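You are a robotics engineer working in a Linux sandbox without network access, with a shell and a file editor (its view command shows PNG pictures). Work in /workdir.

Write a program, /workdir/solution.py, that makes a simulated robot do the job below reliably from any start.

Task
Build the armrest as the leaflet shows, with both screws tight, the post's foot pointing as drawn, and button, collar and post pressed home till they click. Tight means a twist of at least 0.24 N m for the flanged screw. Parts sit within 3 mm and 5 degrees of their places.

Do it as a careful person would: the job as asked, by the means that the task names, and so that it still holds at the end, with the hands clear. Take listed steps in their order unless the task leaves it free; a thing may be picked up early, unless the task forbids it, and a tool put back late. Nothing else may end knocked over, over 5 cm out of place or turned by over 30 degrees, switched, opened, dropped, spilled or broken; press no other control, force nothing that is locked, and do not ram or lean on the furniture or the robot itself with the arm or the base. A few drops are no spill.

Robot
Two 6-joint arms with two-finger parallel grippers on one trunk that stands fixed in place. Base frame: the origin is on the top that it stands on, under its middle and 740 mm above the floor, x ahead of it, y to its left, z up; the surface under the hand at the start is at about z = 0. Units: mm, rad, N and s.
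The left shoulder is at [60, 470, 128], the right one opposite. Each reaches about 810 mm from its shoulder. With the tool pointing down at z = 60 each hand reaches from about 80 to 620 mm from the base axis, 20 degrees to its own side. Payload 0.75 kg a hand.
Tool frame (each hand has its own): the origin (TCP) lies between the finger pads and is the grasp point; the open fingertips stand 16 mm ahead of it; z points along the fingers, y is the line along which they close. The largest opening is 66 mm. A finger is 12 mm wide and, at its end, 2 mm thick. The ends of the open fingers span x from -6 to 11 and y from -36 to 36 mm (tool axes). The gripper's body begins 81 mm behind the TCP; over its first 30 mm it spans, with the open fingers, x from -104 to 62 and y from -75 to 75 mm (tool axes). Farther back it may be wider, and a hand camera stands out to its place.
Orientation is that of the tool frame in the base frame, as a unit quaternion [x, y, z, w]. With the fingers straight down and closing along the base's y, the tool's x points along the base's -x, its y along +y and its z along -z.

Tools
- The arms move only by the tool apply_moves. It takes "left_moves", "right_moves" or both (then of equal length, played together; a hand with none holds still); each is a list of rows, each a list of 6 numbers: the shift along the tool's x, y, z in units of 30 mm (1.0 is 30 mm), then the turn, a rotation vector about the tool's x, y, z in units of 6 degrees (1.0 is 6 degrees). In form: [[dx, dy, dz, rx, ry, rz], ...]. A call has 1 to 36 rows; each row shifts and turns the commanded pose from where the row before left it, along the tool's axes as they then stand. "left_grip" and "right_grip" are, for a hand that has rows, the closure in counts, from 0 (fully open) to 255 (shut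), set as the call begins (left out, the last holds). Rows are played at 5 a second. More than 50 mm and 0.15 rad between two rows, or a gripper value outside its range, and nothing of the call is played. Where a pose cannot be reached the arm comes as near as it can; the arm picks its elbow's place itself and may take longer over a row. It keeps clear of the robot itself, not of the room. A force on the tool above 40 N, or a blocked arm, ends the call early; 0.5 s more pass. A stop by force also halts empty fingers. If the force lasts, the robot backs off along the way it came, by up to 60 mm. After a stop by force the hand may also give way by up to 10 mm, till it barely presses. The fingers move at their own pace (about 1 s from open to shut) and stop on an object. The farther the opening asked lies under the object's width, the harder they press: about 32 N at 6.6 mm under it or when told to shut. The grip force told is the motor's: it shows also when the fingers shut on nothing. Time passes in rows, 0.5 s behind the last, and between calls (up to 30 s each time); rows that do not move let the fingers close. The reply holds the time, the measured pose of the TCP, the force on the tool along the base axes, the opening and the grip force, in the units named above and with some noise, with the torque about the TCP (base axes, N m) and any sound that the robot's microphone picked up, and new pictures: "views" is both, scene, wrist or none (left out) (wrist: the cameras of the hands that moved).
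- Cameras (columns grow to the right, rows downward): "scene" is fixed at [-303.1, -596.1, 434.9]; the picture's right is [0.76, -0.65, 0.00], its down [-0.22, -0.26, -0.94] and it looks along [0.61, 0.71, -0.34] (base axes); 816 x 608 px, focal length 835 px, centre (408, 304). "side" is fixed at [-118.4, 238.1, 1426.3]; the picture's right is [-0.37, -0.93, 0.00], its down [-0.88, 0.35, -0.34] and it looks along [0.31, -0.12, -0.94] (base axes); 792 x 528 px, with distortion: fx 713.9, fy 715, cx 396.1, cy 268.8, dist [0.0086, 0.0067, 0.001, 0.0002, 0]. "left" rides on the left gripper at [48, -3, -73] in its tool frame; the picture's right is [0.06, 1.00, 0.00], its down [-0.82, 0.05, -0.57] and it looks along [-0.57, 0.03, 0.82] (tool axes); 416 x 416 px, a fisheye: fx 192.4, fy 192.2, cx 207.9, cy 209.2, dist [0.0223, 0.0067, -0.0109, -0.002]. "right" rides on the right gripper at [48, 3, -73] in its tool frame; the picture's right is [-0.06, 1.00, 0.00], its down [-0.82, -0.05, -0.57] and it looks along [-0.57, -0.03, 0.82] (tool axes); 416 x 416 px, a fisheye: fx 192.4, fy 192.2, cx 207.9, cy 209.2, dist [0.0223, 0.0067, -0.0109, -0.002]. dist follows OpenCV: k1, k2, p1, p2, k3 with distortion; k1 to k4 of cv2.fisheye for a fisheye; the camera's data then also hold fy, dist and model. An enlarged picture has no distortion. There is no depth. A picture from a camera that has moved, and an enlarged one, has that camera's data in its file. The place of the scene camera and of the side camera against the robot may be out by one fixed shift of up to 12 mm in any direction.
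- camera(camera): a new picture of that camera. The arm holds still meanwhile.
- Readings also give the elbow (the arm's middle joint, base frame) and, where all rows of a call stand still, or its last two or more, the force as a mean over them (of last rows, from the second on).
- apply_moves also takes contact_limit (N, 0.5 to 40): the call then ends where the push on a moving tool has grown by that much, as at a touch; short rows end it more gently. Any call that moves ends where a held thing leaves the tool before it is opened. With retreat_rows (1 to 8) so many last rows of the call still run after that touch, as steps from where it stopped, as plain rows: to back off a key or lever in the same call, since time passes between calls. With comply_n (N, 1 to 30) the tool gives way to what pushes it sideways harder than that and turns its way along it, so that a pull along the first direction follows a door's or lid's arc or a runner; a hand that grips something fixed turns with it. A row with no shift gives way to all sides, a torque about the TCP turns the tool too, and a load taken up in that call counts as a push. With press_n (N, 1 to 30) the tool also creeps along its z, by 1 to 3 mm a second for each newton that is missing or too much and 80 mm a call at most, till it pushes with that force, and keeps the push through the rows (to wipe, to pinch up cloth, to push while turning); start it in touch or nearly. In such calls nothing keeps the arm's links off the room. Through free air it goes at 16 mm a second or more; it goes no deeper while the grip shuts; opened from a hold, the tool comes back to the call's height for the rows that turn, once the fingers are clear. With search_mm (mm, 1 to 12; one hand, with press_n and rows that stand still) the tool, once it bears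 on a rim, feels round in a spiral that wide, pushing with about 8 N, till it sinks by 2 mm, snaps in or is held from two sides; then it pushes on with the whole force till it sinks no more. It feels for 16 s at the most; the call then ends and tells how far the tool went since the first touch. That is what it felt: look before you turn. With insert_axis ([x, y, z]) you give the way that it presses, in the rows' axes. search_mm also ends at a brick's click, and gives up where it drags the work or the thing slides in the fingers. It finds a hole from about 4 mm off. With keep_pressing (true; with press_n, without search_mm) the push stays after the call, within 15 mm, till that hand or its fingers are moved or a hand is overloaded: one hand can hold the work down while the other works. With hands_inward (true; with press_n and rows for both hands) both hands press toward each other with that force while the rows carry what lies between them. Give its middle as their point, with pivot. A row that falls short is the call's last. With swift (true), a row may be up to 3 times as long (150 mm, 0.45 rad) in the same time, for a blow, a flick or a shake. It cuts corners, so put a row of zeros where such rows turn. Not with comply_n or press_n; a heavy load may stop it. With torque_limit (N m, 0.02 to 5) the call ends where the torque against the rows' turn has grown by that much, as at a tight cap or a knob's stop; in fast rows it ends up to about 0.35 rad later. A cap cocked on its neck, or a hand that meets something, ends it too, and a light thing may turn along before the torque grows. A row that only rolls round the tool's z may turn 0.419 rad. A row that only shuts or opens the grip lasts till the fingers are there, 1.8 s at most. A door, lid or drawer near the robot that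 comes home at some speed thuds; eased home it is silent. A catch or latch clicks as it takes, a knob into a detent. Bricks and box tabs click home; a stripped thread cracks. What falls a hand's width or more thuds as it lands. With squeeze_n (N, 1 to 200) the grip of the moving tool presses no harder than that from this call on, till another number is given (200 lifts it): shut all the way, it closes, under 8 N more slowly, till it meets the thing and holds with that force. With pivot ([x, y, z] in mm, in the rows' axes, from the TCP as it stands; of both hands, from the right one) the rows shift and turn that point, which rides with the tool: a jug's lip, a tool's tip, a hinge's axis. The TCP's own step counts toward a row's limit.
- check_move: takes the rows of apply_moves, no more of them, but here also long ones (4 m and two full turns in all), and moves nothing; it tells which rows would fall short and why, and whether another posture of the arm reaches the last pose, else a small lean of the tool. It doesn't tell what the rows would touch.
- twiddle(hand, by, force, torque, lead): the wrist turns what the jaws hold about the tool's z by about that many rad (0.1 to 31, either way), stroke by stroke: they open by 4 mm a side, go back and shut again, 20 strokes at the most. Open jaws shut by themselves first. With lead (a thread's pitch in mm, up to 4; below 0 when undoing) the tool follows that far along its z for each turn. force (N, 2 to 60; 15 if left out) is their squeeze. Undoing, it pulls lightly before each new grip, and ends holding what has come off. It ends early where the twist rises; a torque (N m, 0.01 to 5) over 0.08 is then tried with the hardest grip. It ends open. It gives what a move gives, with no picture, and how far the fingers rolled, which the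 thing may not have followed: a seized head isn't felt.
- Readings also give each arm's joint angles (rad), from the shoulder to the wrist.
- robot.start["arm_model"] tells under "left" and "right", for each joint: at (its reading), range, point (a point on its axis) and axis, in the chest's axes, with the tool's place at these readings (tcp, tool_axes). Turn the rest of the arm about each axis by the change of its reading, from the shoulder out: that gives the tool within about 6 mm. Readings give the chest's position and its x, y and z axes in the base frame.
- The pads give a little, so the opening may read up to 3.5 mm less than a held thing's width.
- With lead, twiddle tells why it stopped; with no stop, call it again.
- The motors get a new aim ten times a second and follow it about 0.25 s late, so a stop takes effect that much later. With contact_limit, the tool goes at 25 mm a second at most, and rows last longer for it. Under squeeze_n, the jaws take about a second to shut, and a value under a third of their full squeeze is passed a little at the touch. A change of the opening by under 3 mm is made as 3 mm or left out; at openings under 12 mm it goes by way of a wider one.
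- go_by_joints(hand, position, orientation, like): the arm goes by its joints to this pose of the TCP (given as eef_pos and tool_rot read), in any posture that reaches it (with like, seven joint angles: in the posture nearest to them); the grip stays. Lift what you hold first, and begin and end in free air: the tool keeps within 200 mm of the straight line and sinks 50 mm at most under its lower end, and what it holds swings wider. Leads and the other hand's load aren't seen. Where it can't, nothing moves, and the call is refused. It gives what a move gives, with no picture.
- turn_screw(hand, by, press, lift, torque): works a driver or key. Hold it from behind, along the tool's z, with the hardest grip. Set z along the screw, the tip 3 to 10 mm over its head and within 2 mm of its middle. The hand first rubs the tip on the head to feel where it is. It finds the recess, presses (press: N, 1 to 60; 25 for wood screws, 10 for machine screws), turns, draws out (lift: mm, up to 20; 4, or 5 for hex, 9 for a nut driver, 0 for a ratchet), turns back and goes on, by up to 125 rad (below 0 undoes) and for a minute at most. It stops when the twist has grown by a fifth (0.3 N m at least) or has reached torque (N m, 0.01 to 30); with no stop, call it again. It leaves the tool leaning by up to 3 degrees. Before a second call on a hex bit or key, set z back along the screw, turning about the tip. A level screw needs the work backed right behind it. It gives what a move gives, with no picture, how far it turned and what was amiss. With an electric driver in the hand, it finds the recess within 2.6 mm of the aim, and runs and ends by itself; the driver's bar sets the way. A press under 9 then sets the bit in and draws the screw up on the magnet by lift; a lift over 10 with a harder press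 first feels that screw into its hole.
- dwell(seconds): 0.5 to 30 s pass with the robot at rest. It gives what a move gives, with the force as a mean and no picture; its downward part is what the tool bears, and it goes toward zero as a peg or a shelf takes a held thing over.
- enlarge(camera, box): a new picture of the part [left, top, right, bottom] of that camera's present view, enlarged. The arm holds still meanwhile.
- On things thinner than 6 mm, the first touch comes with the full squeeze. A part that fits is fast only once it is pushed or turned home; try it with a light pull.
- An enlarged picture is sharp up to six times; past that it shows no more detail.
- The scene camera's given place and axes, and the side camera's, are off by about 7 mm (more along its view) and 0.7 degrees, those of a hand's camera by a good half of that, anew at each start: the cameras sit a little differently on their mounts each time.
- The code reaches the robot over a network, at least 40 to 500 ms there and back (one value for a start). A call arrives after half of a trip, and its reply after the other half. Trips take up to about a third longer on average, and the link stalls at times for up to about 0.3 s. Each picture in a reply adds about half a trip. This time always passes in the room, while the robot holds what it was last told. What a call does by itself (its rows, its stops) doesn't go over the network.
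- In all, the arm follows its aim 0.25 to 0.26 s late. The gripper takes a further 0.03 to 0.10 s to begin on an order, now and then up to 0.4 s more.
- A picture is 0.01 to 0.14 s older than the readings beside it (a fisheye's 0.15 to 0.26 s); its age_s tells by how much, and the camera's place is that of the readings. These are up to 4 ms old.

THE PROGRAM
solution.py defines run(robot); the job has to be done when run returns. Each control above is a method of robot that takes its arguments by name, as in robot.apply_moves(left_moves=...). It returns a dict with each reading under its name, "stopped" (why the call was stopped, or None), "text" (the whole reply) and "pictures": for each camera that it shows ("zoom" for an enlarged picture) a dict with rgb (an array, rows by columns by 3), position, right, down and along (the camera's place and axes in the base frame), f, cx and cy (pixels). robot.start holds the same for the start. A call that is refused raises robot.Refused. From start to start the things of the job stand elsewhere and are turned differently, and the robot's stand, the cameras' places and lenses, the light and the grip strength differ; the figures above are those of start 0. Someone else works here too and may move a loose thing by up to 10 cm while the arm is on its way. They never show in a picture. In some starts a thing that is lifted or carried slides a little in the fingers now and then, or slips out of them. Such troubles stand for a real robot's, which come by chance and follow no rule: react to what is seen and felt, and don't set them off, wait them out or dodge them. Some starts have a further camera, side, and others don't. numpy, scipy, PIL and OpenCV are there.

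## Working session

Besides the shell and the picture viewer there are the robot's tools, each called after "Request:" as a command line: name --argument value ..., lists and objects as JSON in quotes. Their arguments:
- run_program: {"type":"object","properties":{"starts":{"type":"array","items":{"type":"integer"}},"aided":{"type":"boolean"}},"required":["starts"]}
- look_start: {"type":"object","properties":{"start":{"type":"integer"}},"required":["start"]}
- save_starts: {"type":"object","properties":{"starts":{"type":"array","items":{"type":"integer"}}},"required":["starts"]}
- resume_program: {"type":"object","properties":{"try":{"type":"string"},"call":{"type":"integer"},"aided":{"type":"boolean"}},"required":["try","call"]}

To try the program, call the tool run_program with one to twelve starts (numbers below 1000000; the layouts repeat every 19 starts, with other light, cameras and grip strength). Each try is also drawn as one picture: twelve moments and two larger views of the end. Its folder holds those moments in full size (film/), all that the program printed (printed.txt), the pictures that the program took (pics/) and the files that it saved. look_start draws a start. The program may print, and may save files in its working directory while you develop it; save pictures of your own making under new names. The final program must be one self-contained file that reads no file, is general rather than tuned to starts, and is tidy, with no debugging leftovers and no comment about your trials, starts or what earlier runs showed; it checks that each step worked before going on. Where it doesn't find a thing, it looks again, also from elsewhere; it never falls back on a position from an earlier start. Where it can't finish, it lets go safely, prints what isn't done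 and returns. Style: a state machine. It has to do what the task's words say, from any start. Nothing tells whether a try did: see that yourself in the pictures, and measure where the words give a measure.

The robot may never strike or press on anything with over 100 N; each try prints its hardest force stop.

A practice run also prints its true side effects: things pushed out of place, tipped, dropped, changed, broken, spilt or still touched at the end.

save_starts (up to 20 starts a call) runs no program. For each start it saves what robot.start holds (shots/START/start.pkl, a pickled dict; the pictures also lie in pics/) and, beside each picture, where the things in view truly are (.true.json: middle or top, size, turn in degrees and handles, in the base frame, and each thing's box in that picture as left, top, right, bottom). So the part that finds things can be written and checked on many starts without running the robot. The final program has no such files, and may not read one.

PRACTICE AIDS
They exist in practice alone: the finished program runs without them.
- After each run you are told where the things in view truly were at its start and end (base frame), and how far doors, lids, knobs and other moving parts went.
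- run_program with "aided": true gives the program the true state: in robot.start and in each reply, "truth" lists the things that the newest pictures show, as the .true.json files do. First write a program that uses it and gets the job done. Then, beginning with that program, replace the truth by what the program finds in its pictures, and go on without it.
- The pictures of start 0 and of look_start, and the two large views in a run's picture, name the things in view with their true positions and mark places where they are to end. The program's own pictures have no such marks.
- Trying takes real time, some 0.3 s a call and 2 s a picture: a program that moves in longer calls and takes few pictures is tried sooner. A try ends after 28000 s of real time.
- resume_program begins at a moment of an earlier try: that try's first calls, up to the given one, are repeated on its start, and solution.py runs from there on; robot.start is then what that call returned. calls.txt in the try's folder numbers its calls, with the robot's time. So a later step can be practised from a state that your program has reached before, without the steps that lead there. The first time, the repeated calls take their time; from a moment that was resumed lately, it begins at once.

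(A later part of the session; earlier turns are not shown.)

```bash
cd /workdir; cat dev/m_work.py; cat dev/m_job.py
```

```text
from m_skill import *


# ---------------------------------------------------------------------------
# Fitting: setting a part into its place and pressing it home
# ---------------------------------------------------------------------------
class Seat:
    """Where a part goes, in the frame of the thing that takes it.

    Its underside meets that thing at height `mouth`, with `play` mm and `twist` degrees to spare, and
    is let go `short` of its place. `spots` (x, radius) are what to look at in lining it up.
    `landing` is the way to a flat beside a shallow mouth, on which the part can feel the mouth's height."""

    def __init__(self, base, T, mouth, play, spots, twist=1.5, short=0.0, snaps=False, landing=None):
        self.base, self.local, self.play, self.spots = base, T, play, spots
        self.twist, self.short, self.snaps, self.landing = twist, short, snaps, landing
        self.depth = mouth - T[2, 3]
        self.entry = min(self.depth - short, 8.0)       # how far the part is lowered to see whether it goes in

    @property
    def T(self):
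        return self.base.T @ self.local

    def at(self, height):
        """The part's pose with its underside at this height over the mouth."""
        return self.T @ pose((self.depth + height) * EZ)


class Fitter(Handler):
    def leaves(self, thing, seat):
        """For each hand and grasp, the stance in which it leaves the thing in its seat."""
        places = thing.kind.alike(seat.at(seat.short - seat.depth))
        return {hand: Planner(self, hand, thing).stances(places, lift=seat.depth - seat.short + 28, plays=self.SNUG)
                for hand in self.hands}

    @staticmethod
    def offers(leaves):
        return {hand: {grasp: 1.5 * stance.cost for grasp, stance in found.items()} for hand, found in leaves.items()}

    def mount(self, thing, seat):
        """Fetches a part, sets it into its seat and sees that it is there."""
        leaves = self.leaves(thing, seat)
        hand = self.fetch(thing, self.offers(leaves))
        leave = leaves[hand][hand.source.grasp]
        self.note("leave", hand, angle(leave.T[:3, 2], -EZ), leave.cost, leave.opening)
        self.travel(hand, leave.lifted)
        self.heard.clear()
        self.enter(hand, seat)
        self.slide(hand, seat)
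        if seat.snaps:
            self.press_home(hand)
        self.release(hand, leave.opening)
        self.confirm(hand, thing, seat)

    def study(self, hand, seat, wide=False):
        """Sees the held part and its seat in the same pictures."""
        if not self.still_holds(hand):
            raise Trouble("the part slipped out of the fingers")
        above = (self.where(hand.held)[2, 3] - seat.at(0)[2, 3]) / 2
        spots = [(apply(seat.at(above + min(hand.held.kind.middle[2], 10)), (x, 0, 0)), radius + above) for x, radius in seat.spots]
        if wide:
            self.look(hand, (seat.at(0)[:3, 3], 120), *spots)
        else:
            hand.pause()
            for spot in spots:
                hand.picture(*spot)
        self.refit(hand, seat.base)
        if not self.measure_hold(hand):
            raise Trouble(f"the {hand.held.kind.name} does not sit in the fingers as it should")
        T = self.tool_for(hand, seat.at(seat.short - seat.depth))
        if Planner(self, hand).room.clearance(placed_balls(T, hand_balls(round(hand.opening)))) < -2:
            raise Trouble(f"the {hand.held.kind.name} has shifted too far in the fingers")
        return self.tool_for(hand, seat.at(0)), hand.hold[:3, 3]

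    def enter(self, hand, seat):
        """Lines the held part up and lowers it into the mouth of its seat."""
        T, point = self.study(hand, seat, wide=True)
        hand.move(hand.over(T, point, 6), 6)
        hand.settle(T, point, 2, 2, height=6, within=3, tries=3)
        T, point = self.study(hand, seat)
        mouth = seat.at(0)[2, 3]
        if seat.landing is not None:
            hand.move(hand.over(shifted(T, seat.landing), point, 5), 6)
            hand.lower(mouth - 6, point)
            self.feel_depth(hand, mouth)
            hand.rise(mouth + 4, point)
            T, point = self.tool_for(hand, seat.at(0)), hand.hold[:3, 3]
            hand.move(hand.over(T, point, 5), 6)
        for attempt in range(7):
            aside = about(EZ, 120 * attempt) @ EX * (attempt > 2)
            hand.settle(shifted(T, aside), point, seat.play, (1.2, 1.2, seat.twist), height=5, within=2.5)
            left = hand.lower(mouth - seat.entry, point)
            self.note("lowered", hand, left, hand.force, apply(hand.T, point) - seat.at(0)[:3, 3])
            if left > seat.entry / 2:
                hand.rub(point, 1.5)
                left = hand.lower(mouth - seat.entry, point)
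                self.note("rubbed", hand, left, hand.force, apply(hand.T, point) - seat.at(0)[:3, 3])
            if left <= seat.entry / 2:
                return
            if not hand.felt:
                self.feel_depth(hand, mouth - 0.4)
            hand.rise(mouth + 3, hand.hold[:3, 3])
            T, point = self.study(hand, seat)
        raise Trouble(f"the {hand.held.kind.name} does not go in")

    def feel_depth(self, hand, height, most=4.0):
        """A touch at a known height tells how far along the camera's line of sight the held part is."""
        place = hand.T @ hand.hold
        sight = unit(place[:3, 3] - (hand.T @ hand.mount)[:3, 3])
        self.note("felt", hand, height - place[2, 3], hand.force)
        hand.hold = inv(hand.T) @ shifted(place, sight * np.clip(height - place[2, 3], -most, most) / min(sight[2], -0.5))
        hand.felt = True

    def slide(self, hand, seat):
        """Takes the held part straight down till it is at its seat or meets resistance."""
        start = hand.T
        left = (start @ hand.hold)[2, 3] - seat.T[2, 3] - seat.short
        for travel in np.linspace(0, left, math.ceil(max(left - 1, 0) / 14) + 1)[1:]:
            hand.move(shifted(start, -travel * EZ), 4, free=False)
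            self.note("slid", hand, (hand.T @ hand.hold)[2, 3] - seat.T[2, 3], hand.force)
            if hand.force[2] > 12:
                break

    def press_home(self, hand):
        """Pushes the held part down, harder and harder, till it clicks."""
        point = hand.hold[:3, 3]
        for force in (10, 14, 18, 22, 25, 28, 30, 32, 33, 33, 33, 34, 34):
            if not self.clicked():
                hand.push(point, force)
                self.note("pushed", hand, force, apply(hand.T, point), hand.force, hand.opening)
        hand.relax()
        if not self.clicked():
            raise Trouble(f"the {hand.held.kind.name} did not click home")

    def clicked(self):
        return any(word in sound for sound in self.heard for word in ("snap", "click"))

    def confirm(self, hand, thing, seat):
        """Sees, with the fingers off it, that a part is down in its seat."""
        kind = thing.kind
        thing.T = kind.nearest(seat.T, thing.T)
        self.look(hand, (thing.middle, kind.radius + 14))
        goal, prior = thing.T, spread((1.5, 1.5, 3), (2.5, 2.5, 1.5))
        fits = [self.match(hand, thing, shifted(goal, height * EZ), prior) for height in (0, 5, 11)]
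        fit = max(fits, key=lambda fit: fit.share - 0.01 * abs(fit.p[2] - goal[2, 3]))
        self.note("confirm", hand, thing, fit)
        thing.T = fit.T
        if fit.share < 0.4 and not seat.snaps:
            thing.lose()
            raise Trouble(f"the {kind.name} is not in its place")
        if not seat.snaps and (fit.p[2] - goal[2, 3] > 3 or angle(fit.T[:3, 2], goal[:3, 2]) > 8):
            raise Trouble(f"the {kind.name} is not down in its place")
        thing.T, thing.fixed = goal, True
        self.refit(hand, thing)
from m_screw import *


# ---------------------------------------------------------------------------
# The job as a state machine
# ---------------------------------------------------------------------------
class State(enum.Enum):
    SURVEY = "finding the parts"
    PLATE = "laying the plate over the studs"
    SLEEVE = "setting the sleeve over the studs"
    INSERT = "setting the screws in"
    RUN_DOWN = "running the screws down"
    TIGHTEN = "tightening the screws"
    STOW = "putting the screwdriver back"
    SPRING = "setting the spring in"
    BUTTON = "pressing the button home"
    COLLAR = "pressing the collar home"
    POST = "pressing the post home"
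    CLEAR = "taking the hands clear"
    DONE = "done"


class Job(Screwer):
    TRIES = 6       # troubles in one state before the job is given up

    def __init__(self, robot):
        super().__init__(robot)
        self.state = State.SURVEY
        self.troubles = collections.Counter()
        self.tight = []

    def run(self):
        while self.state is not State.DONE and self.troubles[self.state] < self.TRIES:
            try:
                self.state = getattr(self, "do_" + self.state.name.lower())()
                self.note("state", None, self.state.name)
            except Trouble as trouble:
                print(f"{self.state.value}: {trouble}")
                self.troubles[self.state] += 1
                self.recover()
        if self.state is State.DONE:
            print("The armrest is built.")
        else:
            states = list(State)
            print("Not done:", "; ".join(state.value for state in states[states.index(self.state):-2]))

    def recover(self):
        """Frees both hands, sets down what they still hold and takes them clear."""
        for hand in self.hands if self.jig is not None else ():
            for _ in range(3):
                try:
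                    hand.relax()
                    if not self.still_holds(hand) and (hand.opening < 15 or hand.squeeze > 8):
                        hand.pause(opening=max(15, hand.opening + 10))
                    self.retreat(hand)
                    if hand.held:
                        self.put_back(hand)
                    break
                except Trouble as trouble:
                    print(f"freeing the {hand.side} hand: {trouble}")
        if self.troubles[self.state] == self.TRIES and self.jig is not None:
            with contextlib.suppress(Trouble):
                self.do_clear()

    # -- the states; each returns the next one ---------------------------------
    def do_survey(self):
        pictures = self.robot.start["pictures"]
        if self.troubles[self.state]:
            for hand in self.hands:
                hand.move(hand.T @ pose((10, 0, -12), about(EZ, 12)))
            pictures = {name: self.call("camera", camera=name)["pictures"][name] for name in pictures}
        self.search(self.find_fixtures(pictures))
        return State.PLATE

    def do_plate(self):
        self.find_studs()
        self.mount(self.plate, Seat(self.pad, pose(PAD_TOP * EZ, about(EZ, -90)), STUD_TOP, 0.6, ((STUD, 34), (-STUD, 34)), 0.4, 4.5))
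        return State.SLEEVE

    def do_sleeve(self):
        self.find_studs()
        self.mount(self.sleeve, Seat(self.pad, pose((PAD_TOP + 4) * EZ, about(EZ, -90)), STUD_TOP, 0.6, ((STUD, 34), (-STUD, 34)), 0.4))
        return State.INSERT

    def do_insert(self):
        loose = [screw for screw in self.screws if not screw.fixed]
        taken = [apply(inv(self.pad.T), screw.middle)[1] > 0 for screw in self.screws if screw.fixed]
        seats = [Seat(self.pad, pose((0, y, self.LOOSE)), STUD_TOP, 0.6, ((0, 20),), short=1.5, landing=-12 * EX)
                 for y in (-STUD, STUD) if (y > 0) not in taken]
        options = [(screw, seat) for screw in loose for seat in seats]
        self.mount(*min(options, key=lambda option: self.effort(*option)) if len(options) > 1 else options[0])
        return State.INSERT if len(loose) > 1 else State.RUN_DOWN

    def effort(self, screw, seat):
        take = screw.T is not None and self.best_take(screw, screw.T, self.offers(self.leaves(screw, seat)))
        return take.cost if take else math.inf

    def do_run_down(self):
        for screw in self.screws:
            self.run_down(screw)
        return State.TIGHTEN

    def do_tighten(self):
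        hand = self.fetch(self.driver, {self.hands[1]: dict.fromkeys(DRIVING, 0)})
        for screw in self.screws:
            if screw not in self.tight:
                self.tighten(hand, screw)
                self.tight.append(screw)
        return State.STOW

    def do_stow(self):
        hand = self.hands[1]
        if not hand.held:
            self.fetch(self.driver, {hand: dict.fromkeys(DRIVER.grasps, 0)})
        self.put_back(hand)
        if not self.inspect(hand, self.driver):
            raise Trouble("the screwdriver is not where it was laid")
        if np.linalg.norm(self.driver.middle - apply(self.home, DRIVER.middle)) > 35 or angle(self.driver.T[:3, 2], self.home[:3, 2]) > 18:
            raise Trouble("the screwdriver is not back in its place")
        return State.SPRING

    def do_spring(self):
        self.mount(self.spring, Seat(self.sleeve, pose((BOSS, 0, 9)), BOSS_TOP, 0.7, ((0, 26),), short=6))
        return State.BUTTON

    def do_button(self):
        self.mount(self.button, Seat(self.sleeve, pose((BOSS, 0, 17.3)), BOSS_TOP + 10, 0.8, ((0, 30),), snaps=True))
        return State.COLLAR

    def do_collar(self):
        self.mount(self.collar, Seat(self.sleeve, pose((0, 0, 88.5)), TOWER_TOP, 0.7, ((0, 52),), snaps=True))
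        return State.POST

    def do_post(self):
        self.collar.T = COLLAR.nearest(self.collar.T, self.sleeve.T)
        self.mount(self.post, Seat(self.collar, pose((0, 0, -80)), 17, 1.0, ((0, 52),), snaps=True))
        return State.CLEAR

    def do_clear(self):
        for hand in self.hands:
            self.park(hand)
        return State.DONE


def run(robot):
    Job(robot).run()
```

```bash
cd /workdir; cat dev/m_hand.py
```

```text
from m_kin import *
from m_shapes import *


# ---------------------------------------------------------------------------
# One arm: where its tool truly is, and moving it there against the joints' friction
# ---------------------------------------------------------------------------
class Trouble(Exception):
    """A step did not work."""


class Stopped(Trouble):
    """The robot ended a move early."""


class Calibration:
    """Maps joint readings to the tool's true pose, learnt from sightings of the jig.

    Unknowns: joint offsets, sag of three joints, shift and turn of the base, twist of the tool."""
    PRIOR = np.r_[np.radians([1, 1.5, 1.5, 3, 3, 4]), np.radians([0.4, 0.4, 0.8]), 15, 15, 3, math.radians(1),
                  1.5, 1, 1, np.radians([0.5, 0.5, 1])]
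    UNEXPLAINED = np.diag(np.r_[0.5, 0.5, 0.5, np.radians([0.15, 0.15, 0.15])] ** 2)

    def __init__(self, chain):
        self.chain = chain
        self.x = np.zeros(len(self.PRIOR))
        self.cov = np.diag(self.PRIOR ** 2)
        self.sightings = []
        self.rest = (np.zeros(6), np.zeros(6))      # joints and unexplained twist of the last sighting

    def loads(self, q):
        """Rough weight moments on shoulder, elbow and wrist pitch, each up to about 1."""
        fore = math.sin(q[1] + q[2])
        hand = math.cos(q[1] + q[2]) * math.cos(q[3]) * math.sin(q[4]) + fore * math.cos(q[4])
        pitch = math.cos(q[1] + q[2]) * math.sin(q[4]) + fore * math.cos(q[3]) * math.cos(q[4])
        loads = np.zeros((6, 3))
        loads[1, 0] = 0.55 * math.sin(q[1] + self.chain.crank) + 0.35 * fore + 0.1 * hand
        loads[2, 1] = 0.8 * fore + 0.2 * hand
        loads[4, 2] = pitch
        return loads

    def bend(self, q):
        return self.x[:6] + self.loads(q) @ self.x[6:9]

    def ends(self):
        return pose(self.x[9:12], rot_z(self.x[12])), pose(self.x[13:16], rot(self.x[16:19]))

    def modelled(self, q):
        base, tool = self.ends()
        return base @ self.chain.forward(q + self.bend(q)) @ tool

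    def leftover(self, q):
        return self.rest[1] * math.exp(-np.linalg.norm(q - self.rest[0]) / 0.6)

    def forward(self, q):
        return nudged(self.modelled(q), self.leftover(q))

    def inverse(self, T, near, margin=0.02):
        base, tool = self.ends()
        q = near
        for _ in range(3):
            bent = self.chain.inverse(inv(base) @ nudged(T, -self.leftover(q)) @ inv(tool), near + self.bend(near), -0.12)
            if bent is None:
                return None
            q = bent - self.bend(q)
        return q if self.chain.allows(q, margin) else None

    def slopes(self, q):
        T, J = self.modelled(q), self.chain.jacobian(q + self.bend(q))
        tool = np.kron(np.eye(2), T[:3, :3])
        return np.c_[J, J @ self.loads(q), np.eye(6)[:, :3], np.r_[cross(EZ, T[:3, 3]), EZ], tool]

    def doubt(self, q):
        """Covariance of the tool's pose."""
        A = self.slopes(q)
        return A @ self.cov @ A.T + 2 * self.UNEXPLAINED

    def learn(self, q, T, cov):
        """Takes in that the tool was seen at T with these readings."""
        self.sightings = [s for s in self.sightings if np.abs(s[0] - q).max() > 0.04][-50:] + [(q.copy(), T, cov)]
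        for _ in range(3):
            H = np.diag(self.PRIOR ** -2.0)
            g = -H @ self.x
            for joints, seen, noise in self.sightings:
                A, r = self.slopes(joints), gap(seen, self.modelled(joints))
                W = np.linalg.inv(noise + self.UNEXPLAINED)
                W = W / max(1, math.sqrt(r @ W @ r) / 4) if len(self.sightings) > 3 else W
                H, g = H + A.T @ W @ A, g + A.T @ W @ r
            self.x = self.x + np.linalg.solve(H, g)
        self.cov = np.linalg.inv(H)
        self.rest = (q.copy(), self.UNEXPLAINED @ np.linalg.solve(self.UNEXPLAINED + cov, gap(T, self.modelled(q))))


class Hand:
    FRICTION = vec(1.5, 2, 2, 3, 5, 3.5) * 1e-3       # how far an aim leads a sliding joint
    DRAG = vec(0, 26, 5, 0, 0, 0) * 1e-3              # how much farther under its full weight
    SAG = vec(0, 34, 4, 0, 0, 0) * 1e-3               # how far that weight pulls it off its aim
    JERK = vec(1.3, 2.5, 3, 3.5, 3.5, 3) * 1e-3       # how unevenly a joint breaks loose
    STIFFNESS = vec(100, 340, 380, 65, 90, 15) * 1e3  # N mm per rad
    OPEN = 66.0

    def __init__(self, cell, side):
        self.cell, self.side = cell, side
        start = cell.robot.start
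        self.chain = Chain(start["arm_model"][side], vec(*start["chest position"]).round())
        self.calibration = Calibration(self.chain)
        self.read(start)
        self.aim = self.q.copy()            # the commanded joint angles
        self.adrift = True                  # whether the robot's own aim may differ from them
        self.bias = np.zeros(6)             # what has been learnt beyond SAG
        self.roughness = np.ones(6)         # and as a factor on the friction
        self.mount = inv(self.chain.forward(self.q)) @ View(start["pictures"][side]).told
        self.told_mount = self.mount.copy()
        self.views = []                     # pictures taken since the last move
        self.held = None                    # the thing in the fingers
        self.hold = None                    # its pose in the tool's frame
        self.felt = False                   # whether a touch has told its height in the fingers
        self.source = None                  # the stance in which it was taken

    # -- readings ----------------------------------------------------------
    def read(self, reply):
        self.readings = list(reply[self.side + "_joint angles"])
        q = np.array(self.readings)[Chain.JOINTS] * self.chain.signs
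        told = pose(reply[self.side + "_eef_pos"], Rotation.from_quat(reply[self.side + "_tool_rot"]).as_matrix())
        J, weights = self.chain.jacobian(q), vec(0.15, 0.15, 0.15, 1e-3, 1e-3, 1e-3) ** -2
        H = (J.T * weights) @ J + np.eye(6) / 6e-4 ** 2
        self.q = q + np.linalg.solve(H, (J.T * weights) @ gap(told, self.chain.forward(q)))
        self.opening = reply[self.side + "_gripper_width"]
        self.squeeze = reply[self.side + "_gripper_force"]
        self.force = vec(*reply.get(self.side + "_mean force", reply[self.side + "_force"]))
        self.torque = vec(*reply[self.side + "_wrist_torque"])

    @property
    def T(self):
        return self.calibration.forward(self.q)

    @property
    def touching(self):
        return self.force[2] > 7

    def joints_for(self, T, near=None, margin=0.02):
        return self.calibration.inverse(T, self.q if near is None else near, margin)

    def balls(self, opening):
        """Balls that fill the gripper and its load, in the tool's frame."""
        balls = hand_balls(int(round(opening)))
        if self.held:
            points = apply(self.hold, self.held.kind.points)
            balls = np.r_[balls, np.c_[points, np.ones(len(points))]]
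        return balls

    # -- moving ------------------------------------------------------------
    def closure(self, opening):
        return int(np.clip(round(255 * (1 - opening / self.OPEN)), 0, 255))

    def band(self, q):
        """Middle and half width of the range of aims, less the readings, in which the joints stay put."""
        weight = self.calibration.loads(q).sum(1)
        return self.bias - self.SAG * weight, self.roughness * (self.FRICTION + self.DRAG * np.abs(weight))

    def aim_for(self, q, way):
        """The aim that brings the joints to rest at q, coming from below (way 1) or from above (way -1)."""
        lead, friction = self.band(q)
        return q + lead + way * friction

    def way(self):
        """Where in their bands the joints stand: -1 and 1 are the edges."""
        lead, friction = self.band(self.q)
        return (self.aim - self.q - lead) / friction

    def send(self, aims, opening=None, free=True, **options):
        """Commands these joint angles, a row each. `free` says that the tool touches nothing."""
        if opening is not None:
            options[self.side + "_grip"] = self.closure(opening)
        before, aims = self.q, self.bridged(aims)
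        self.views = []
        for first in range(0, len(aims), 36):
            poses = [self.chain.forward(aim) for aim in [self.aim] + aims[first:first + 36]]
            steps = [inv(a) @ b for a, b in zip(poses, poses[1:])]
            rows = [np.r_[step[:3, 3] / 30, np.degrees(rotvec(step[:3, :3])) / 6].round(7).tolist() for step in steps]
            reply = self.cell.call("apply_moves", **{self.side + "_moves": rows}, **options)
            self.aim = aims[first + len(rows) - 1].copy()
            short = any("out of reach" in key for key in reply)
            if reply["stopped"] or short:
                self.aim, self.adrift = self.q.copy(), True
                if short:
                    self.take_aim()
                raise Stopped(f"the {self.side} hand was stopped: {reply['stopped'] or 'out of reach'}")
        if free and not self.touching:
            last = aims[-1] - aims[-4] if len(aims) > 3 else self.q - before
            sliding = (np.abs(self.q - before) > 3e-3) & (np.abs(last) > 1e-3)
            way = self.way()
            expected = np.where(sliding, np.sign(last), np.clip(way, -1, 1))
            self.bias += (0.65 if len(aims) > 5 else 0.45) * (way - expected) * self.band(self.q)[1]
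            self.roughness = np.clip(self.roughness + 0.1 * np.clip((way - expected) * expected, -1, 1), 0.6, 1.7)

    def take_aim(self):
        """Rows are relative, so after a stop the robot is told once where to stand."""
        if self.adrift:
            aim, T = self.q.copy(), self.chain.forward(self.q)
            self.cell.call("go_by_joints", hand=self.side, position=T[:3, 3].tolist(), like=self.readings,
                           orientation=Rotation.from_matrix(T[:3, :3]).as_quat().tolist())
            self.aim, self.adrift, self.views = aim, False, []

    def glide(self, path, pace=40.0, **options):
        """Runs through joint angles at `pace` mm a row at the most, easing in and out."""
        points = [self.q] + list(path)
        steps = [np.zeros(6)] + [b - a for a, b in zip(points, points[1:])]
        poses = [self.chain.forward(q) for q in points]
        lengths = [0.0]
        for a, b, step in zip(poses, poses[1:], steps[1:]):
            far, turn = apart(a, b)
            lengths.append(lengths[-1] + max(far / pace, turn / min(7.5, 0.4 * pace), np.abs(step).max() / 0.2, 1e-6))
        count = max(1, math.ceil(lengths[-1] + min(2.0, lengths[-1])))
        speeds = np.minimum(1, 0.36 * np.minimum(np.arange(count) + 1.5, count - np.arange(count)))
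        marks = np.cumsum(speeds) / speeds.sum() * lengths[-1]
        aims, way, last = [], np.clip(self.way(), -1, 1), self.q
        for q in np.array([np.interp(marks, lengths, column) for column in np.array(points).T]).T:
            way = np.clip(way + 5 * (q - last) / self.band(q)[1], -1, 1)
            aims.append(self.aim_for(q, way))
            last = q
        self.send(aims, **options)

    def bridged(self, aims):
        """The aims with rows put in where a step would be too long, or would cut a corner at the straight wrist."""
        out, last = [], self.aim
        for aim in aims:
            step = aim - last
            far, turn = apart(self.chain.forward(last), self.chain.forward(aim))
            count = max(far / 47, turn / (8.2 if np.abs(step[:5]).max() > 1e-9 else 23.6), 1e-6)
            if last[4] * aim[4] < 0.02:
                count = max(count, math.sqrt(abs(step[4]) * np.abs(step[:4]).max() / 0.003))
            out += list(np.linspace(last, aim, math.ceil(count) + 1)[1:])
            last = aim
        return out

    def line(self, T, start=None):
        """Joint angles along the straight way to a pose, or None."""
        q = self.q if start is None else start
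        origin = self.calibration.forward(q)
        d = gap(T, origin)
        count = math.ceil(max(np.linalg.norm(d[:3]) / 15, np.linalg.norm(d[3:]) / 0.1, 1e-6))
        path = []
        for k in range(count):
            following = self.joints_for(nudged(origin, d * (k + 1) / count), q)
            if following is None or np.abs(following - q).max() > 0.6:
                return None
            q = following
            path.append(q)
        return path

    def move(self, T, pace=12.0, **options):
        path = self.line(T)
        if path is None:
            raise Trouble(f"the {self.side} hand cannot move there in a line")
        self.glide(path, pace, **options)

    def pause(self, rows=1, **options):
        self.send([self.aim] * rows, free=False, **options)

    def step_joints(self, change, rows=1, **options):
        """A small change of some joints, with their friction taken up first."""
        goal = self.aim_for(self.q + change, np.sign(change))
        goal = np.where(change > 0, np.maximum(goal, self.aim + change / 2), np.minimum(goal, self.aim + change / 2))
        goal = np.where(change == 0, self.aim, goal)
        self.send([goal - change * k / rows for k in reversed(range(rows))], **options)

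    def sunk(self, depth, point, q=None):
        """The joints after the shoulder alone has lowered a point of the tool by this much."""
        q = (self.q if q is None else q).copy()
        height = apply(self.calibration.forward(q), point)[2] - depth
        for _ in range(2):
            where = apply(self.calibration.forward(q), point)
            q[1] += (where[2] - height) / ((where - self.chain.shoulder) @ rot_z(q[0])[:, 0])
        return q

    def over(self, T, point, height):
        """The pose from which the shoulder alone lowers the tool onto T."""
        q = self.joints_for(T)
        if q is None:
            raise Trouble(f"the {self.side} hand cannot reach that far")
        return self.calibration.forward(self.sunk(-height, point, q))

    def settle(self, T, point, across, degrees, height=0.0, within=1.5, tries=8):
        """Edges about till a point of the tool, `height` over its goal, would sink onto the goal."""
        allowed = np.r_[across, across, within, np.radians(np.ones(3) * degrees)]
        for attempt in range(tries + 1):
            above = apply(self.T, point)[2] - apply(T, point)[2]
            landing = self.calibration.forward(self.sunk(above, point))
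            error = gap(T @ pose(point), landing @ pose(point))
            error[2] = max(height - above, 2.5) if self.touching else height - above
            error /= allowed
            worst = max(math.hypot(*error[:2]), *np.abs(error[2:]))
            if worst < 1 or attempt == tries:
                return worst
            J = self.slopes(self.q, point)
            J[[0, 1, 3, 4, 5]] -= np.outer(J[[0, 1, 3, 4, 5], 1], J[2] / J[2, 1])
            J /= allowed[:, None]
            best = (np.inf, None)
            for chosen in (np.flatnonzero([n >> j & 1 for j in range(6)]) for n in range(1, 64)):
                A = J[:, chosen]
                change = np.linalg.solve(A.T @ A + np.eye(len(chosen)) * 100, A.T @ error)
                cost = ((error - A @ change) ** 2).sum() + 0.35 * ((A * self.JERK[chosen]) ** 2).sum()
                if cost < best[0]:
                    best = (cost, chosen, change)
            change = np.zeros(6)
            change[best[1]] = best[2]
            self.step_joints(change, rows=2 if np.abs(change).max() > 0.012 else 1)

    def lower(self, height, point, force=6.0, tries=6):
        """Sinks a point of the tool to a height, or till the push is `force`; tells how much is left."""
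        for _ in range(tries):
            left = apply(self.T, point)[2] - height
            if left < 0.5 or self.force[2] > force:
                break
            change = self.sunk(max(left, 1.5), point) - self.q
            self.step_joints(change, rows=math.ceil(left / 4), free=False)
        return apply(self.T, point)[2] - height

    def rise(self, height, point):
        """Lifts a point of the tool at least to a height."""
        for _ in range(4):
            left = height - apply(self.T, point)[2]
            if left > 0:
                self.step_joints(self.sunk(-left - 2, point) - self.q, rows=math.ceil(left / 8), free=False)

    def slopes(self, q, point):
        """The Jacobian of a point of the tool."""
        J = self.chain.jacobian(q + self.calibration.bend(q))
        J[:3] += cross(J[3:].T, self.calibration.forward(q)[:3, :3] @ point).T
        return J

    def bearing(self, q, way, point, force):
        """The aim for a point of the tool to push down with this force at these joint angles."""
        way = np.where(np.arange(6) == 1, 1, way)
        return self.aim_for(q, way) - force * self.slopes(q, point)[2] / self.STIFFNESS

    def push(self, point, force):
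        """One step toward the reading of a point of the tool that pushes straight down with this force."""
        felt = self.slopes(self.q, np.zeros(3)).T @ np.r_[self.force, 1e3 * self.torque]
        goal = self.aim + 0.55 * (felt - force * self.slopes(self.q, point)[2]) / self.STIFFNESS
        self.send([goal], free=False)

    def rub(self, point, radius):
        """Circles a point of the tool that bears on something, so that it can slip into a mouth."""
        used = vec(1, 0, 0.6, 1, 1, 0)
        inverse = used[:, None] * np.linalg.pinv(self.slopes(self.q, point)[:3] * used, rcond=0.05)
        changes = [inverse @ (radius * math.cos(a), radius * math.sin(a), 0) for a in np.arange(10) * math.pi / 4]
        friction = self.band(self.q)[1]
        aims = [self.aim + change + np.clip(3 * change, -friction, friction) for change in changes]
        self.send(aims + [self.aim], free=False)

    def relax(self):
        self.send([self.aim_for(self.q, 0)], free=False)

    # -- seeing ------------------------------------------------------------
    def picture(self, point=None, radius=None):
        """A picture of the hand's camera: all that it sees, or a ball round a point."""
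        if point is None:
            view = View(self.cell.call("camera", camera=self.side)["pictures"][self.side])
        else:
            wide = self.cell.lens[self.side]
            wide.T = self.T @ self.mount
            far = np.linalg.norm(point - wide.T[:3, 3])
            half = np.clip(wide.f * math.atan2(radius, far), wide.width / 12, wide.width / 3.4)
            middle = np.clip(wide.project(point) + 0.5, half, wide.width - half)
            box = np.r_[middle - half, middle + half].tolist()
            view = View(self.cell.call("enlarge", camera=self.side, box=box)["pictures"]["zoom"])
        self.mask_fingers(view)
        self.views.append(view)
        self.refresh()
        return view

    def refresh(self):
        for view in self.views:
            view.T = self.T @ self.mount

    def mask_fingers(self, view, grow=0.8):
        view.T = self.mount.copy()
        view.unmasked = view.valid.copy()
        mask = np.zeros_like(view.valid)
        corners = np.r_[FINGER_OUTLINE, FINGER_OUTLINE[:1]]
        outline = np.concatenate([np.linspace(a, b, 8) for a, b in zip(corners, corners[1:])])
        for s in (1, -1):
            pixels = view.project(TIP + (outline + (0, self.opening / 2, 0)) * (1, s, 1))
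            cv2.fillPoly(mask, [np.clip(pixels, -2e4, 2e4).round().astype(np.int32)], 1)
        size = 2 * math.ceil(grow * view.f / 90) + 3
        rays = view.rays(np.stack(np.meshgrid(np.arange(view.width), np.arange(view.height)), -1))
        view.valid[(cv2.dilate(mask, np.ones((size, size), np.uint8)) > 0) | (rays[..., 2] < -0.15 * rays[..., 0])] = 0

    def calibrate_mount(self):
        """Finds where the camera sits from how it sees the open fingertips."""
        view = self.picture(apply(self.T, (3, 0, 10)), 52)
        masked, view.valid, view.T = view.valid, view.unmasked, self.told_mount
        fingers, best = finger_shape(self.opening), Fit(np.eye(4))
        for depth in np.arange(-15, 16, 2.5):
            start = search_shape(view, fingers, pose(depth * self.told_mount[:3, 2]), 45, blur=2.5)[1]
            fit = fit_shape([view], fingers, pose(start[:3, 3]), spread(6, 0.3), reach=(10, 6, 3, 2), centre=np.eye(4), swell=0.01)
            best = max(best, fit, key=lambda f: f.share - 0.2 * f.rms)
        view.valid, view._edge_maps = masked, {}
        if best.share > 0.92:
            self.mount = inv(best.T) @ self.told_mount
        self.views.remove(view)
        return best
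```

```bash
cd /workdir; cat dev/m_skill.py dev/m_move.py
```

```text
from m_stock import *


# ---------------------------------------------------------------------------
# Handling: taking a part, turning it over if need be, putting it down
# ---------------------------------------------------------------------------
class Handler(Finder):
    SNUG = (4, 2.5)         # how far each finger opens where a part is let go

    def inspect(self, hand, thing):
        """Measures a loose thing from where the hand stands; tells whether it is still there."""
        kind = thing.kind
        self.look(hand, (thing.middle, kind.radius + 16))
        prior = spread((8, 8, 0.7 * kind.lean), (kind.lean, kind.lean, 8), offset=thing.middle - thing.T[:3, 3])
        fit = scored([self.sight(hand.views[-1], thing)], kind, self.match(hand, thing, kind.resting(thing.T), prior))
        self.note("inspect", hand, thing, fit)
        if fit.score > 0.75:
            thing.T = fit.T
        else:
            thing.lose()
        return thing.T is not None

    def measure_hold(self, hand):
        """Measures how the part sits in the fingers, from the present pictures; it may have slid or swung."""
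        T, thing = hand.T, hand.held
        place, pinch = T @ hand.hold, apply(T @ hand.hold, hand.source.grasp.point)
        lever = pinch - place[:3, 3]
        prior = spread((2, 0.8, 2), (2, 5, 2), T[:3, :3], lever) + hand.felt * spread((99, 99, 0.3), 99)
        fit = self.match(hand, thing, place, prior)
        if fit.share < 0.6:
            prior = spread((4, 0.8, 4), (3, 9, 3), T[:3, :3], lever)
            for swing in (0, 20, -20):
                other = self.match(hand, thing, pose(pinch, about(T[:3, 1], swing)) @ pose(-pinch) @ place, prior)
                fit = other if other.share > fit.share + 0.12 and other.count > 0.8 * fit.count else fit
        self.note("hold", hand, thing, fit)
        if fit.share > 0.35:
            hand.hold = inv(T) @ fit.T
        return fit.share > 0.35

    def tool_for(self, hand, place):
        """The tool's pose that puts the held part at a place."""
        return hand.held.kind.nearest(place, hand.T @ hand.hold) @ inv(hand.hold)

    # -- taking --------------------------------------------------------------
    def fetch(self, thing, offers):
        """Takes a thing with one of the grasps that `offers` lists, with their costs, for each hand."""
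        for _ in range(7):
            if thing.T is None:
                self.search()
            if thing.T is None:
                if not self.move_aside(self.post):
                    raise Trouble(f"the {thing.kind.name} is nowhere to be seen")
                continue
            take = self.best_take(thing, thing.T, offers)
            if take is None:
                self.rearrange(thing, offers)
            elif self.pick(thing, take):
                return take.hand
        raise Trouble(f"the {thing.kind.name} could not be taken")

    def best_take(self, thing, place, offers):
        takes = [Planner(self, hand, thing).cheapest(costs, thing.kind.alike(place)) for hand, costs in offers.items()]
        return min((take for take in takes if take), key=lambda take: take.cost, default=None)

    def pick(self, thing, stance):
        """Tells whether the thing is in the hand; if not, where it lies has been measured anew."""
        hand, grasp = stance.hand, stance.grasp
        self.note("pick", hand, thing.kind.name, grasp.width, angle(stance.T[:3, 2], -EZ), stance.cost, stance.opening)
        self.travel(hand, stance.backed, stance.opening)
        if not self.inspect(hand, thing):
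            return False
        place = thing.kind.nearest(thing.T, stance.place)
        T = place @ grasp.tool
        far, turn = apart(T, stance.T)
        if far > 12 or turn > 12 or (max(far, turn) > 3 and not Planner(self, hand, thing).stance(grasp, place)):
            return False
        hand.move(T @ pose(-16 * EZ))
        hand.settle(T @ pose(-16 * EZ), TIP, 1.8, 2, within=4)
        hand.move(T, 6)
        hand.settle(T, TIP, 1.0, 1.5, within=1.0)
        hold = inv(hand.T) @ place
        self.note("at grasp", hand, gap(hand.T @ pose(TIP), T @ pose(TIP))[:3], hand.force)
        hand.pause(opening=0, squeeze_n=200)
        hand.pause()
        self.note("closed", hand, hand.opening, hand.squeeze, grasp.width)
        if abs(hand.opening - grasp.width + 1.5) > 4:
            hand.pause(opening=stance.opening)
            hand.move(hand.T @ pose(-Stance.BACK * EZ), 8)
            thing.lose()
            return False
        stance.place, stance.T = place, T
        if thing is self.driver and self.home is None:
            self.home = place
        hand.held, hand.hold, hand.source, hand.felt = thing, shifted(hold, -apply(hold, grasp.point)[1] * EY), stance, False
        hand.move(shifted(hand.T, 28 * EZ), 8)
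        if not self.still_holds(hand):
            raise Trouble(f"the {thing.kind.name} slipped out of the fingers")
        return True

    def still_holds(self, hand):
        """Whether the fingers still have their part; if not, it counts as lost."""
        if hand.held and hand.opening < 2:
            hand.held.T = self.where(hand.held)
            hand.held.lose()
            hand.held = None
        return hand.held is not None

    # -- putting down ----------------------------------------------------------
    def release(self, hand, opening):
        hand.held.T = self.where(hand.held)
        hand.pause(opening=opening)
        hand.held = None
        hand.move(hand.T @ pose(-Stance.BACK * EZ), 10)

    def put(self, stance):
        """Sets the held thing down gently in this stance."""
        hand, thing = stance.hand, stance.hand.held
        self.travel(hand, stance.lifted)
        self.look(hand, (apply(self.where(thing), thing.kind.middle), thing.kind.radius + 14))
        self.measure_hold(hand)
        T = self.tool_for(hand, stance.place)
        if max(apart(T, stance.T)) > 20 or hand.line(hand.over(T, TIP, 8)) is None:
            T = stance.T
        hand.move(hand.over(T, TIP, 8), 6)
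        hand.lower(apply(T, TIP)[2], TIP, 5)
        self.note("put", hand, thing.kind.name, apply(hand.T, TIP) - apply(T, TIP), hand.force)
        self.release(hand, stance.opening)

    def free_spots(self, thing, shun=None):
        """Roomy spots on the bench, the handiest first, and none near the thing to shun."""
        room = Planner(self, self.hands[0], thing).room
        grid = level_grid(np.arange(140, 500, 15), np.arange(-420, 421, 15), 0).reshape(-1, 3)
        free = room.distances(grid + 10 * EZ, slice(None)).min(0)
        reach = np.min([np.linalg.norm(grid - hand.chain.shoulder, axis=1) for hand in self.hands], 0)
        worth = np.minimum(free, thing.kind.radius + 45) - 0.06 * np.linalg.norm(grid - thing.middle, axis=1)
        worth[(free < 0.4 * thing.kind.radius + 22) | (reach < 260) | (reach > 540)] = -np.inf
        if shun:
            worth[np.linalg.norm(grid - shun.middle, axis=1) < thing.kind.radius + shun.kind.radius + 70] = -np.inf
        for _ in range(10):
            if np.isfinite(worth.max()):
                spot = grid[worth.argmax()]
                worth[np.linalg.norm(grid - spot, axis=1) < 70] = -np.inf
                yield spot

    def placings(self, thing, spot):
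        """The poses in which a thing can be let go on a spot, each with the pose that it then rests in."""
        kind, room = thing.kind, Planner(self, self.hands[0], thing).room
        for start in kind.rests + kind.topples:
            rest = max(kind.rests, key=lambda rest: np.sum(rest[:3, :3] * start[:3, :3]))
            for yaw in [0] if kind.round and abs(start[2, 2]) > 0.99 else range(0, 360, 30):
                spin = pose(spot, about(EZ, yaw))
                if room.clearance(Thing(kind, spin @ start).balls(), 20) > 12:
                    yield spin @ start, spin @ rest

    def plan_shift(self, thing, offers=None, shun=None):
        """Stances that take a thing to a free spot; with `offers`, so that one of those grasps then suits it."""
        planners = [Planner(self, hand, thing) for hand in self.hands]
        takes = {planner: planner.stances(thing.kind.alike(thing.T)) for planner in planners}
        plans = []
        for count, spot in enumerate(self.free_spots(thing, shun) if any(takes.values()) else ()):
            for place, rest in self.placings(thing, spot):
                puts = [(planner.cheapest({grasp: take.cost for grasp, take in found.items()}, thing.kind.alike(place), plays=self.SNUG), found)
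                        for planner, found in takes.items()]
                for put, found in puts:
                    onward = put and (self.best_take(thing, rest, offers) if offers else put)
                    if onward:
                        plans.append((put.cost + onward.cost + count / 2, found[put.grasp], put))
            if plans and count >= 3:
                break
        return min(plans, key=lambda plan: plan[0])[1:] if plans else None

    def shift(self, thing, plan):
        """Carries out such a plan. Things that lay close may have been propped, so they are looked for anew."""
        take, put = plan
        if self.pick(thing, take):
            near = Room([(thing.kind.shape, take.place)])
            self.put(put)
            for other in self.things:
                if not other.fixed and other.T is not None and (other is thing or near.clearance(other.balls()) < 4):
                    other.lose()
            self.search()

    def move_aside(self, thing, shun=None):
        """Tells whether there was a way to take a thing elsewhere."""
        plan = None if thing.fixed or thing.T is None else self.plan_shift(thing, shun=shun)
        if plan:
            self.shift(thing, plan)
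        return plan is not None

    def hinders(self, other, thing):
        """Whether a thing could be taken somehow if the other were not there."""
        T, other.T = other.T, None
        free = self.best_take(thing, thing.T, {hand: dict.fromkeys(thing.kind.grasps, 0) for hand in self.hands})
        other.T = T
        return free is not None

    def rearrange(self, thing, offers):
        """Lays a thing so that it can be taken as needed, or clears away the part that is in the way."""
        plan = self.plan_shift(thing, offers)
        if plan:
            return self.shift(thing, plan)
        gaps = {other: Room([(other.kind.shape, other.T)]).clearance(thing.balls(), 90)
                for other in self.things if other is not thing and not other.fixed and other.T is not None}
        for other in sorted(gaps, key=gaps.get):
            if gaps[other] < 80 and (gaps[other] < 4 or self.hinders(other, thing)) and self.move_aside(other, thing):
                return None
        if not self.move_aside(thing):
            raise Trouble(f"no hand can take the {thing.kind.name} as it lies")
        return None

    def homes(self):
        """Poses that count as the screwdriver's place, in groups, the nearest first."""
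        for far in (0, 12, 25):
            yield [T for way in range(0, 360, 45 if far else 360) for T in DRIVER.alike(shifted(self.home, far * about(EZ, way) @ EX))]

    def put_back(self, hand):
        """Sets the held thing down: the screwdriver in its place, a part where it was taken or on a free spot."""
        thing, stance = hand.held, hand.source
        if thing is self.driver:
            groups = self.homes()
        elif apply(stance.place, thing.kind.points)[:, 2].min() > 30:
            groups = ([T for place, _ in self.placings(thing, spot) for T in thing.kind.alike(place)] for spot in self.free_spots(thing))
        else:
            groups = ()
        puts = (Planner(self, hand, thing).cheapest({stance.grasp: 0}, places, plays=self.SNUG) for places in groups)
        self.put(next((put for put in puts if put), stance))
from m_find import *


# ---------------------------------------------------------------------------
# Going places and looking
# ---------------------------------------------------------------------------
class Mover(Cell):
    PARKED = {"left": pose((340, 380, 250), about(EZ, -20) @ DOWN), "right": pose((300, -430, 250), about(EZ, 20) @ DOWN)}

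    def park(self, hand):
        if apart(hand.T, self.PARKED[hand.side])[0] > 40:
            self.drive(hand, hand.joints_for(self.PARKED[hand.side], Planner.POSTURE))

    def drive(self, hand, goal, opening=None):
        path = Planner(self, hand).route(goal, max(hand.opening, opening or 0))
        if path is None:
            raise Trouble(f"no free way for the {hand.side} hand")
        hand.take_aim()
        hand.glide(path, 28 if hand.held else 42, opening=opening)

    def travel(self, hand, goal, opening=None):
        self.park(self.other(hand))
        self.drive(hand, goal, opening)

    def retreat(self, hand):
        """Lifts the hand, and what it holds, out of whatever it stands in."""
        planner = Planner(self, hand)
        for _ in range(7):
            if planner.margin(hand.q, hand.balls(hand.opening), planner.room) > 9:
                return
            path = None
            if hand.q[4] > 0.25:
                path = None if hand.held else hand.line(hand.T @ pose(-25 * EZ))
                path = path or hand.line(shifted(hand.T, 25 * EZ))
            hand.glide(path or [hand.sunk(-25, TIP)], 7, free=False)

    def look(self, hand, *spots):
        """A wide picture and close ones of (point, radius); the jig in them corrects the hand."""
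        hand.pause()
        hand.picture()
        for point, radius in spots:
            hand.picture(point, radius)
        return self.sight_jig(hand)

    def glance(self, point, far, turn, slant=14, hands=None):
        """Looks at a point with the nearest hand that can; tells which one did."""
        for hand in hands or sorted(self.hands, key=lambda hand: np.linalg.norm(point - hand.chain.shoulder)):
            q = Planner(self, hand).vantage(point, far, turn if hand.side == "right" else -turn, slant)
            if q is not None:
                self.travel(hand, q, Hand.OPEN)
                self.look(hand, (point, 45) if far < 220 else (apply(self.jig, (-20, 0, 10)), 170))
                return hand
        return None

    def sight(self, view, skip=None):
        """The picture sorted by colour, with all known things in it accounted for."""
        sight = Sight(view)
        sight.explain(self.jig_shape, self.jig, self.jig_spots)
        for thing in self.things:
            if thing.T is not None and thing is not skip:
                sight.explain(thing.kind.shape, self.where(thing))
        sight.sort((50, -500), self.jig[:2, 3] + (140 if self.leaflet.T is None else 330, 560))
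        return sight

    def match(self, hand, thing, centre, prior):
        """Fits a thing to the hand's closest pictures."""
        views = sorted(hand.views, key=lambda view: view.f)[-1 - (thing.kind.radius > 40):]
        return best_fit(views, thing.kind.shape, centre, prior, self.screens(thing))

    def refit(self, hand, thing, slack=1.5):
        """Measures a part of the armrest in the hand's present pictures, if they show enough of it."""
        fit = self.match(hand, thing, thing.T, spread((slack, slack, 0.1), (0.05, 0.05, slack / 3)))
        self.note("refit", hand, thing, fit)
        if fit.share > 0.5 and fit.count > 40:
            thing.T = fit.T
        return thing.T is fit.T
```

```bash
cd /workdir; cat tmp/lg.sh; ls runs/047_start0 | head -30; grep -n "" runs/047_start0/log.txt | wc -l; grep -n "BUTTON" runs/047_start0/log.txt | head
```

```text
#!/bin/bash
# usage: lg.sh RUN [from-line]
d=$(ls -d /workdir/runs/$1* | head -1); tail -n +${2:-1} $d/log.txt | cut -c1-${3:-190}
calls.txt
ck_518.pkl
ck_528.pkl
ck_563.pkl
film
film.png
fits.pkl
log.txt
n053_inspect.jpg
n055_inspect.jpg
n056_refit.jpg
n057_hold.jpg
n058_refit.jpg
n059_hold.jpg
n060_refit.jpg
n061_hold.jpg
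n062_refit.jpg
n063_hold.jpg
n064_refit.jpg
n065_hold.jpg
n066_hold.jpg
n067_inspect.jpg
n068_inspect.jpg
n069_refit.jpg
n070_hold.jpg
n071_refit.jpg
n072_hold.jpg
n073_confirm.jpg
n074_refit.jpg
n075_inspect.jpg
137
61:563 899s state  BUTTON
62:checkpoint 563 BUTTON real 836 cpu 16
87:599 TROUBLE BUTTON m_hand.Trouble: the button did not click home ['run', 'do_button', 'mount', 'press_home']
108:648 TROUBLE BUTTON m_hand.Trouble: the right hand cannot move there in a line ['run', 'do_button', 'mount', 'release', 'move']
133:697 TROUBLE BUTTON m_hand.Trouble: the button did not click home ['run', 'do_button', 'mount', 'press_home']
```

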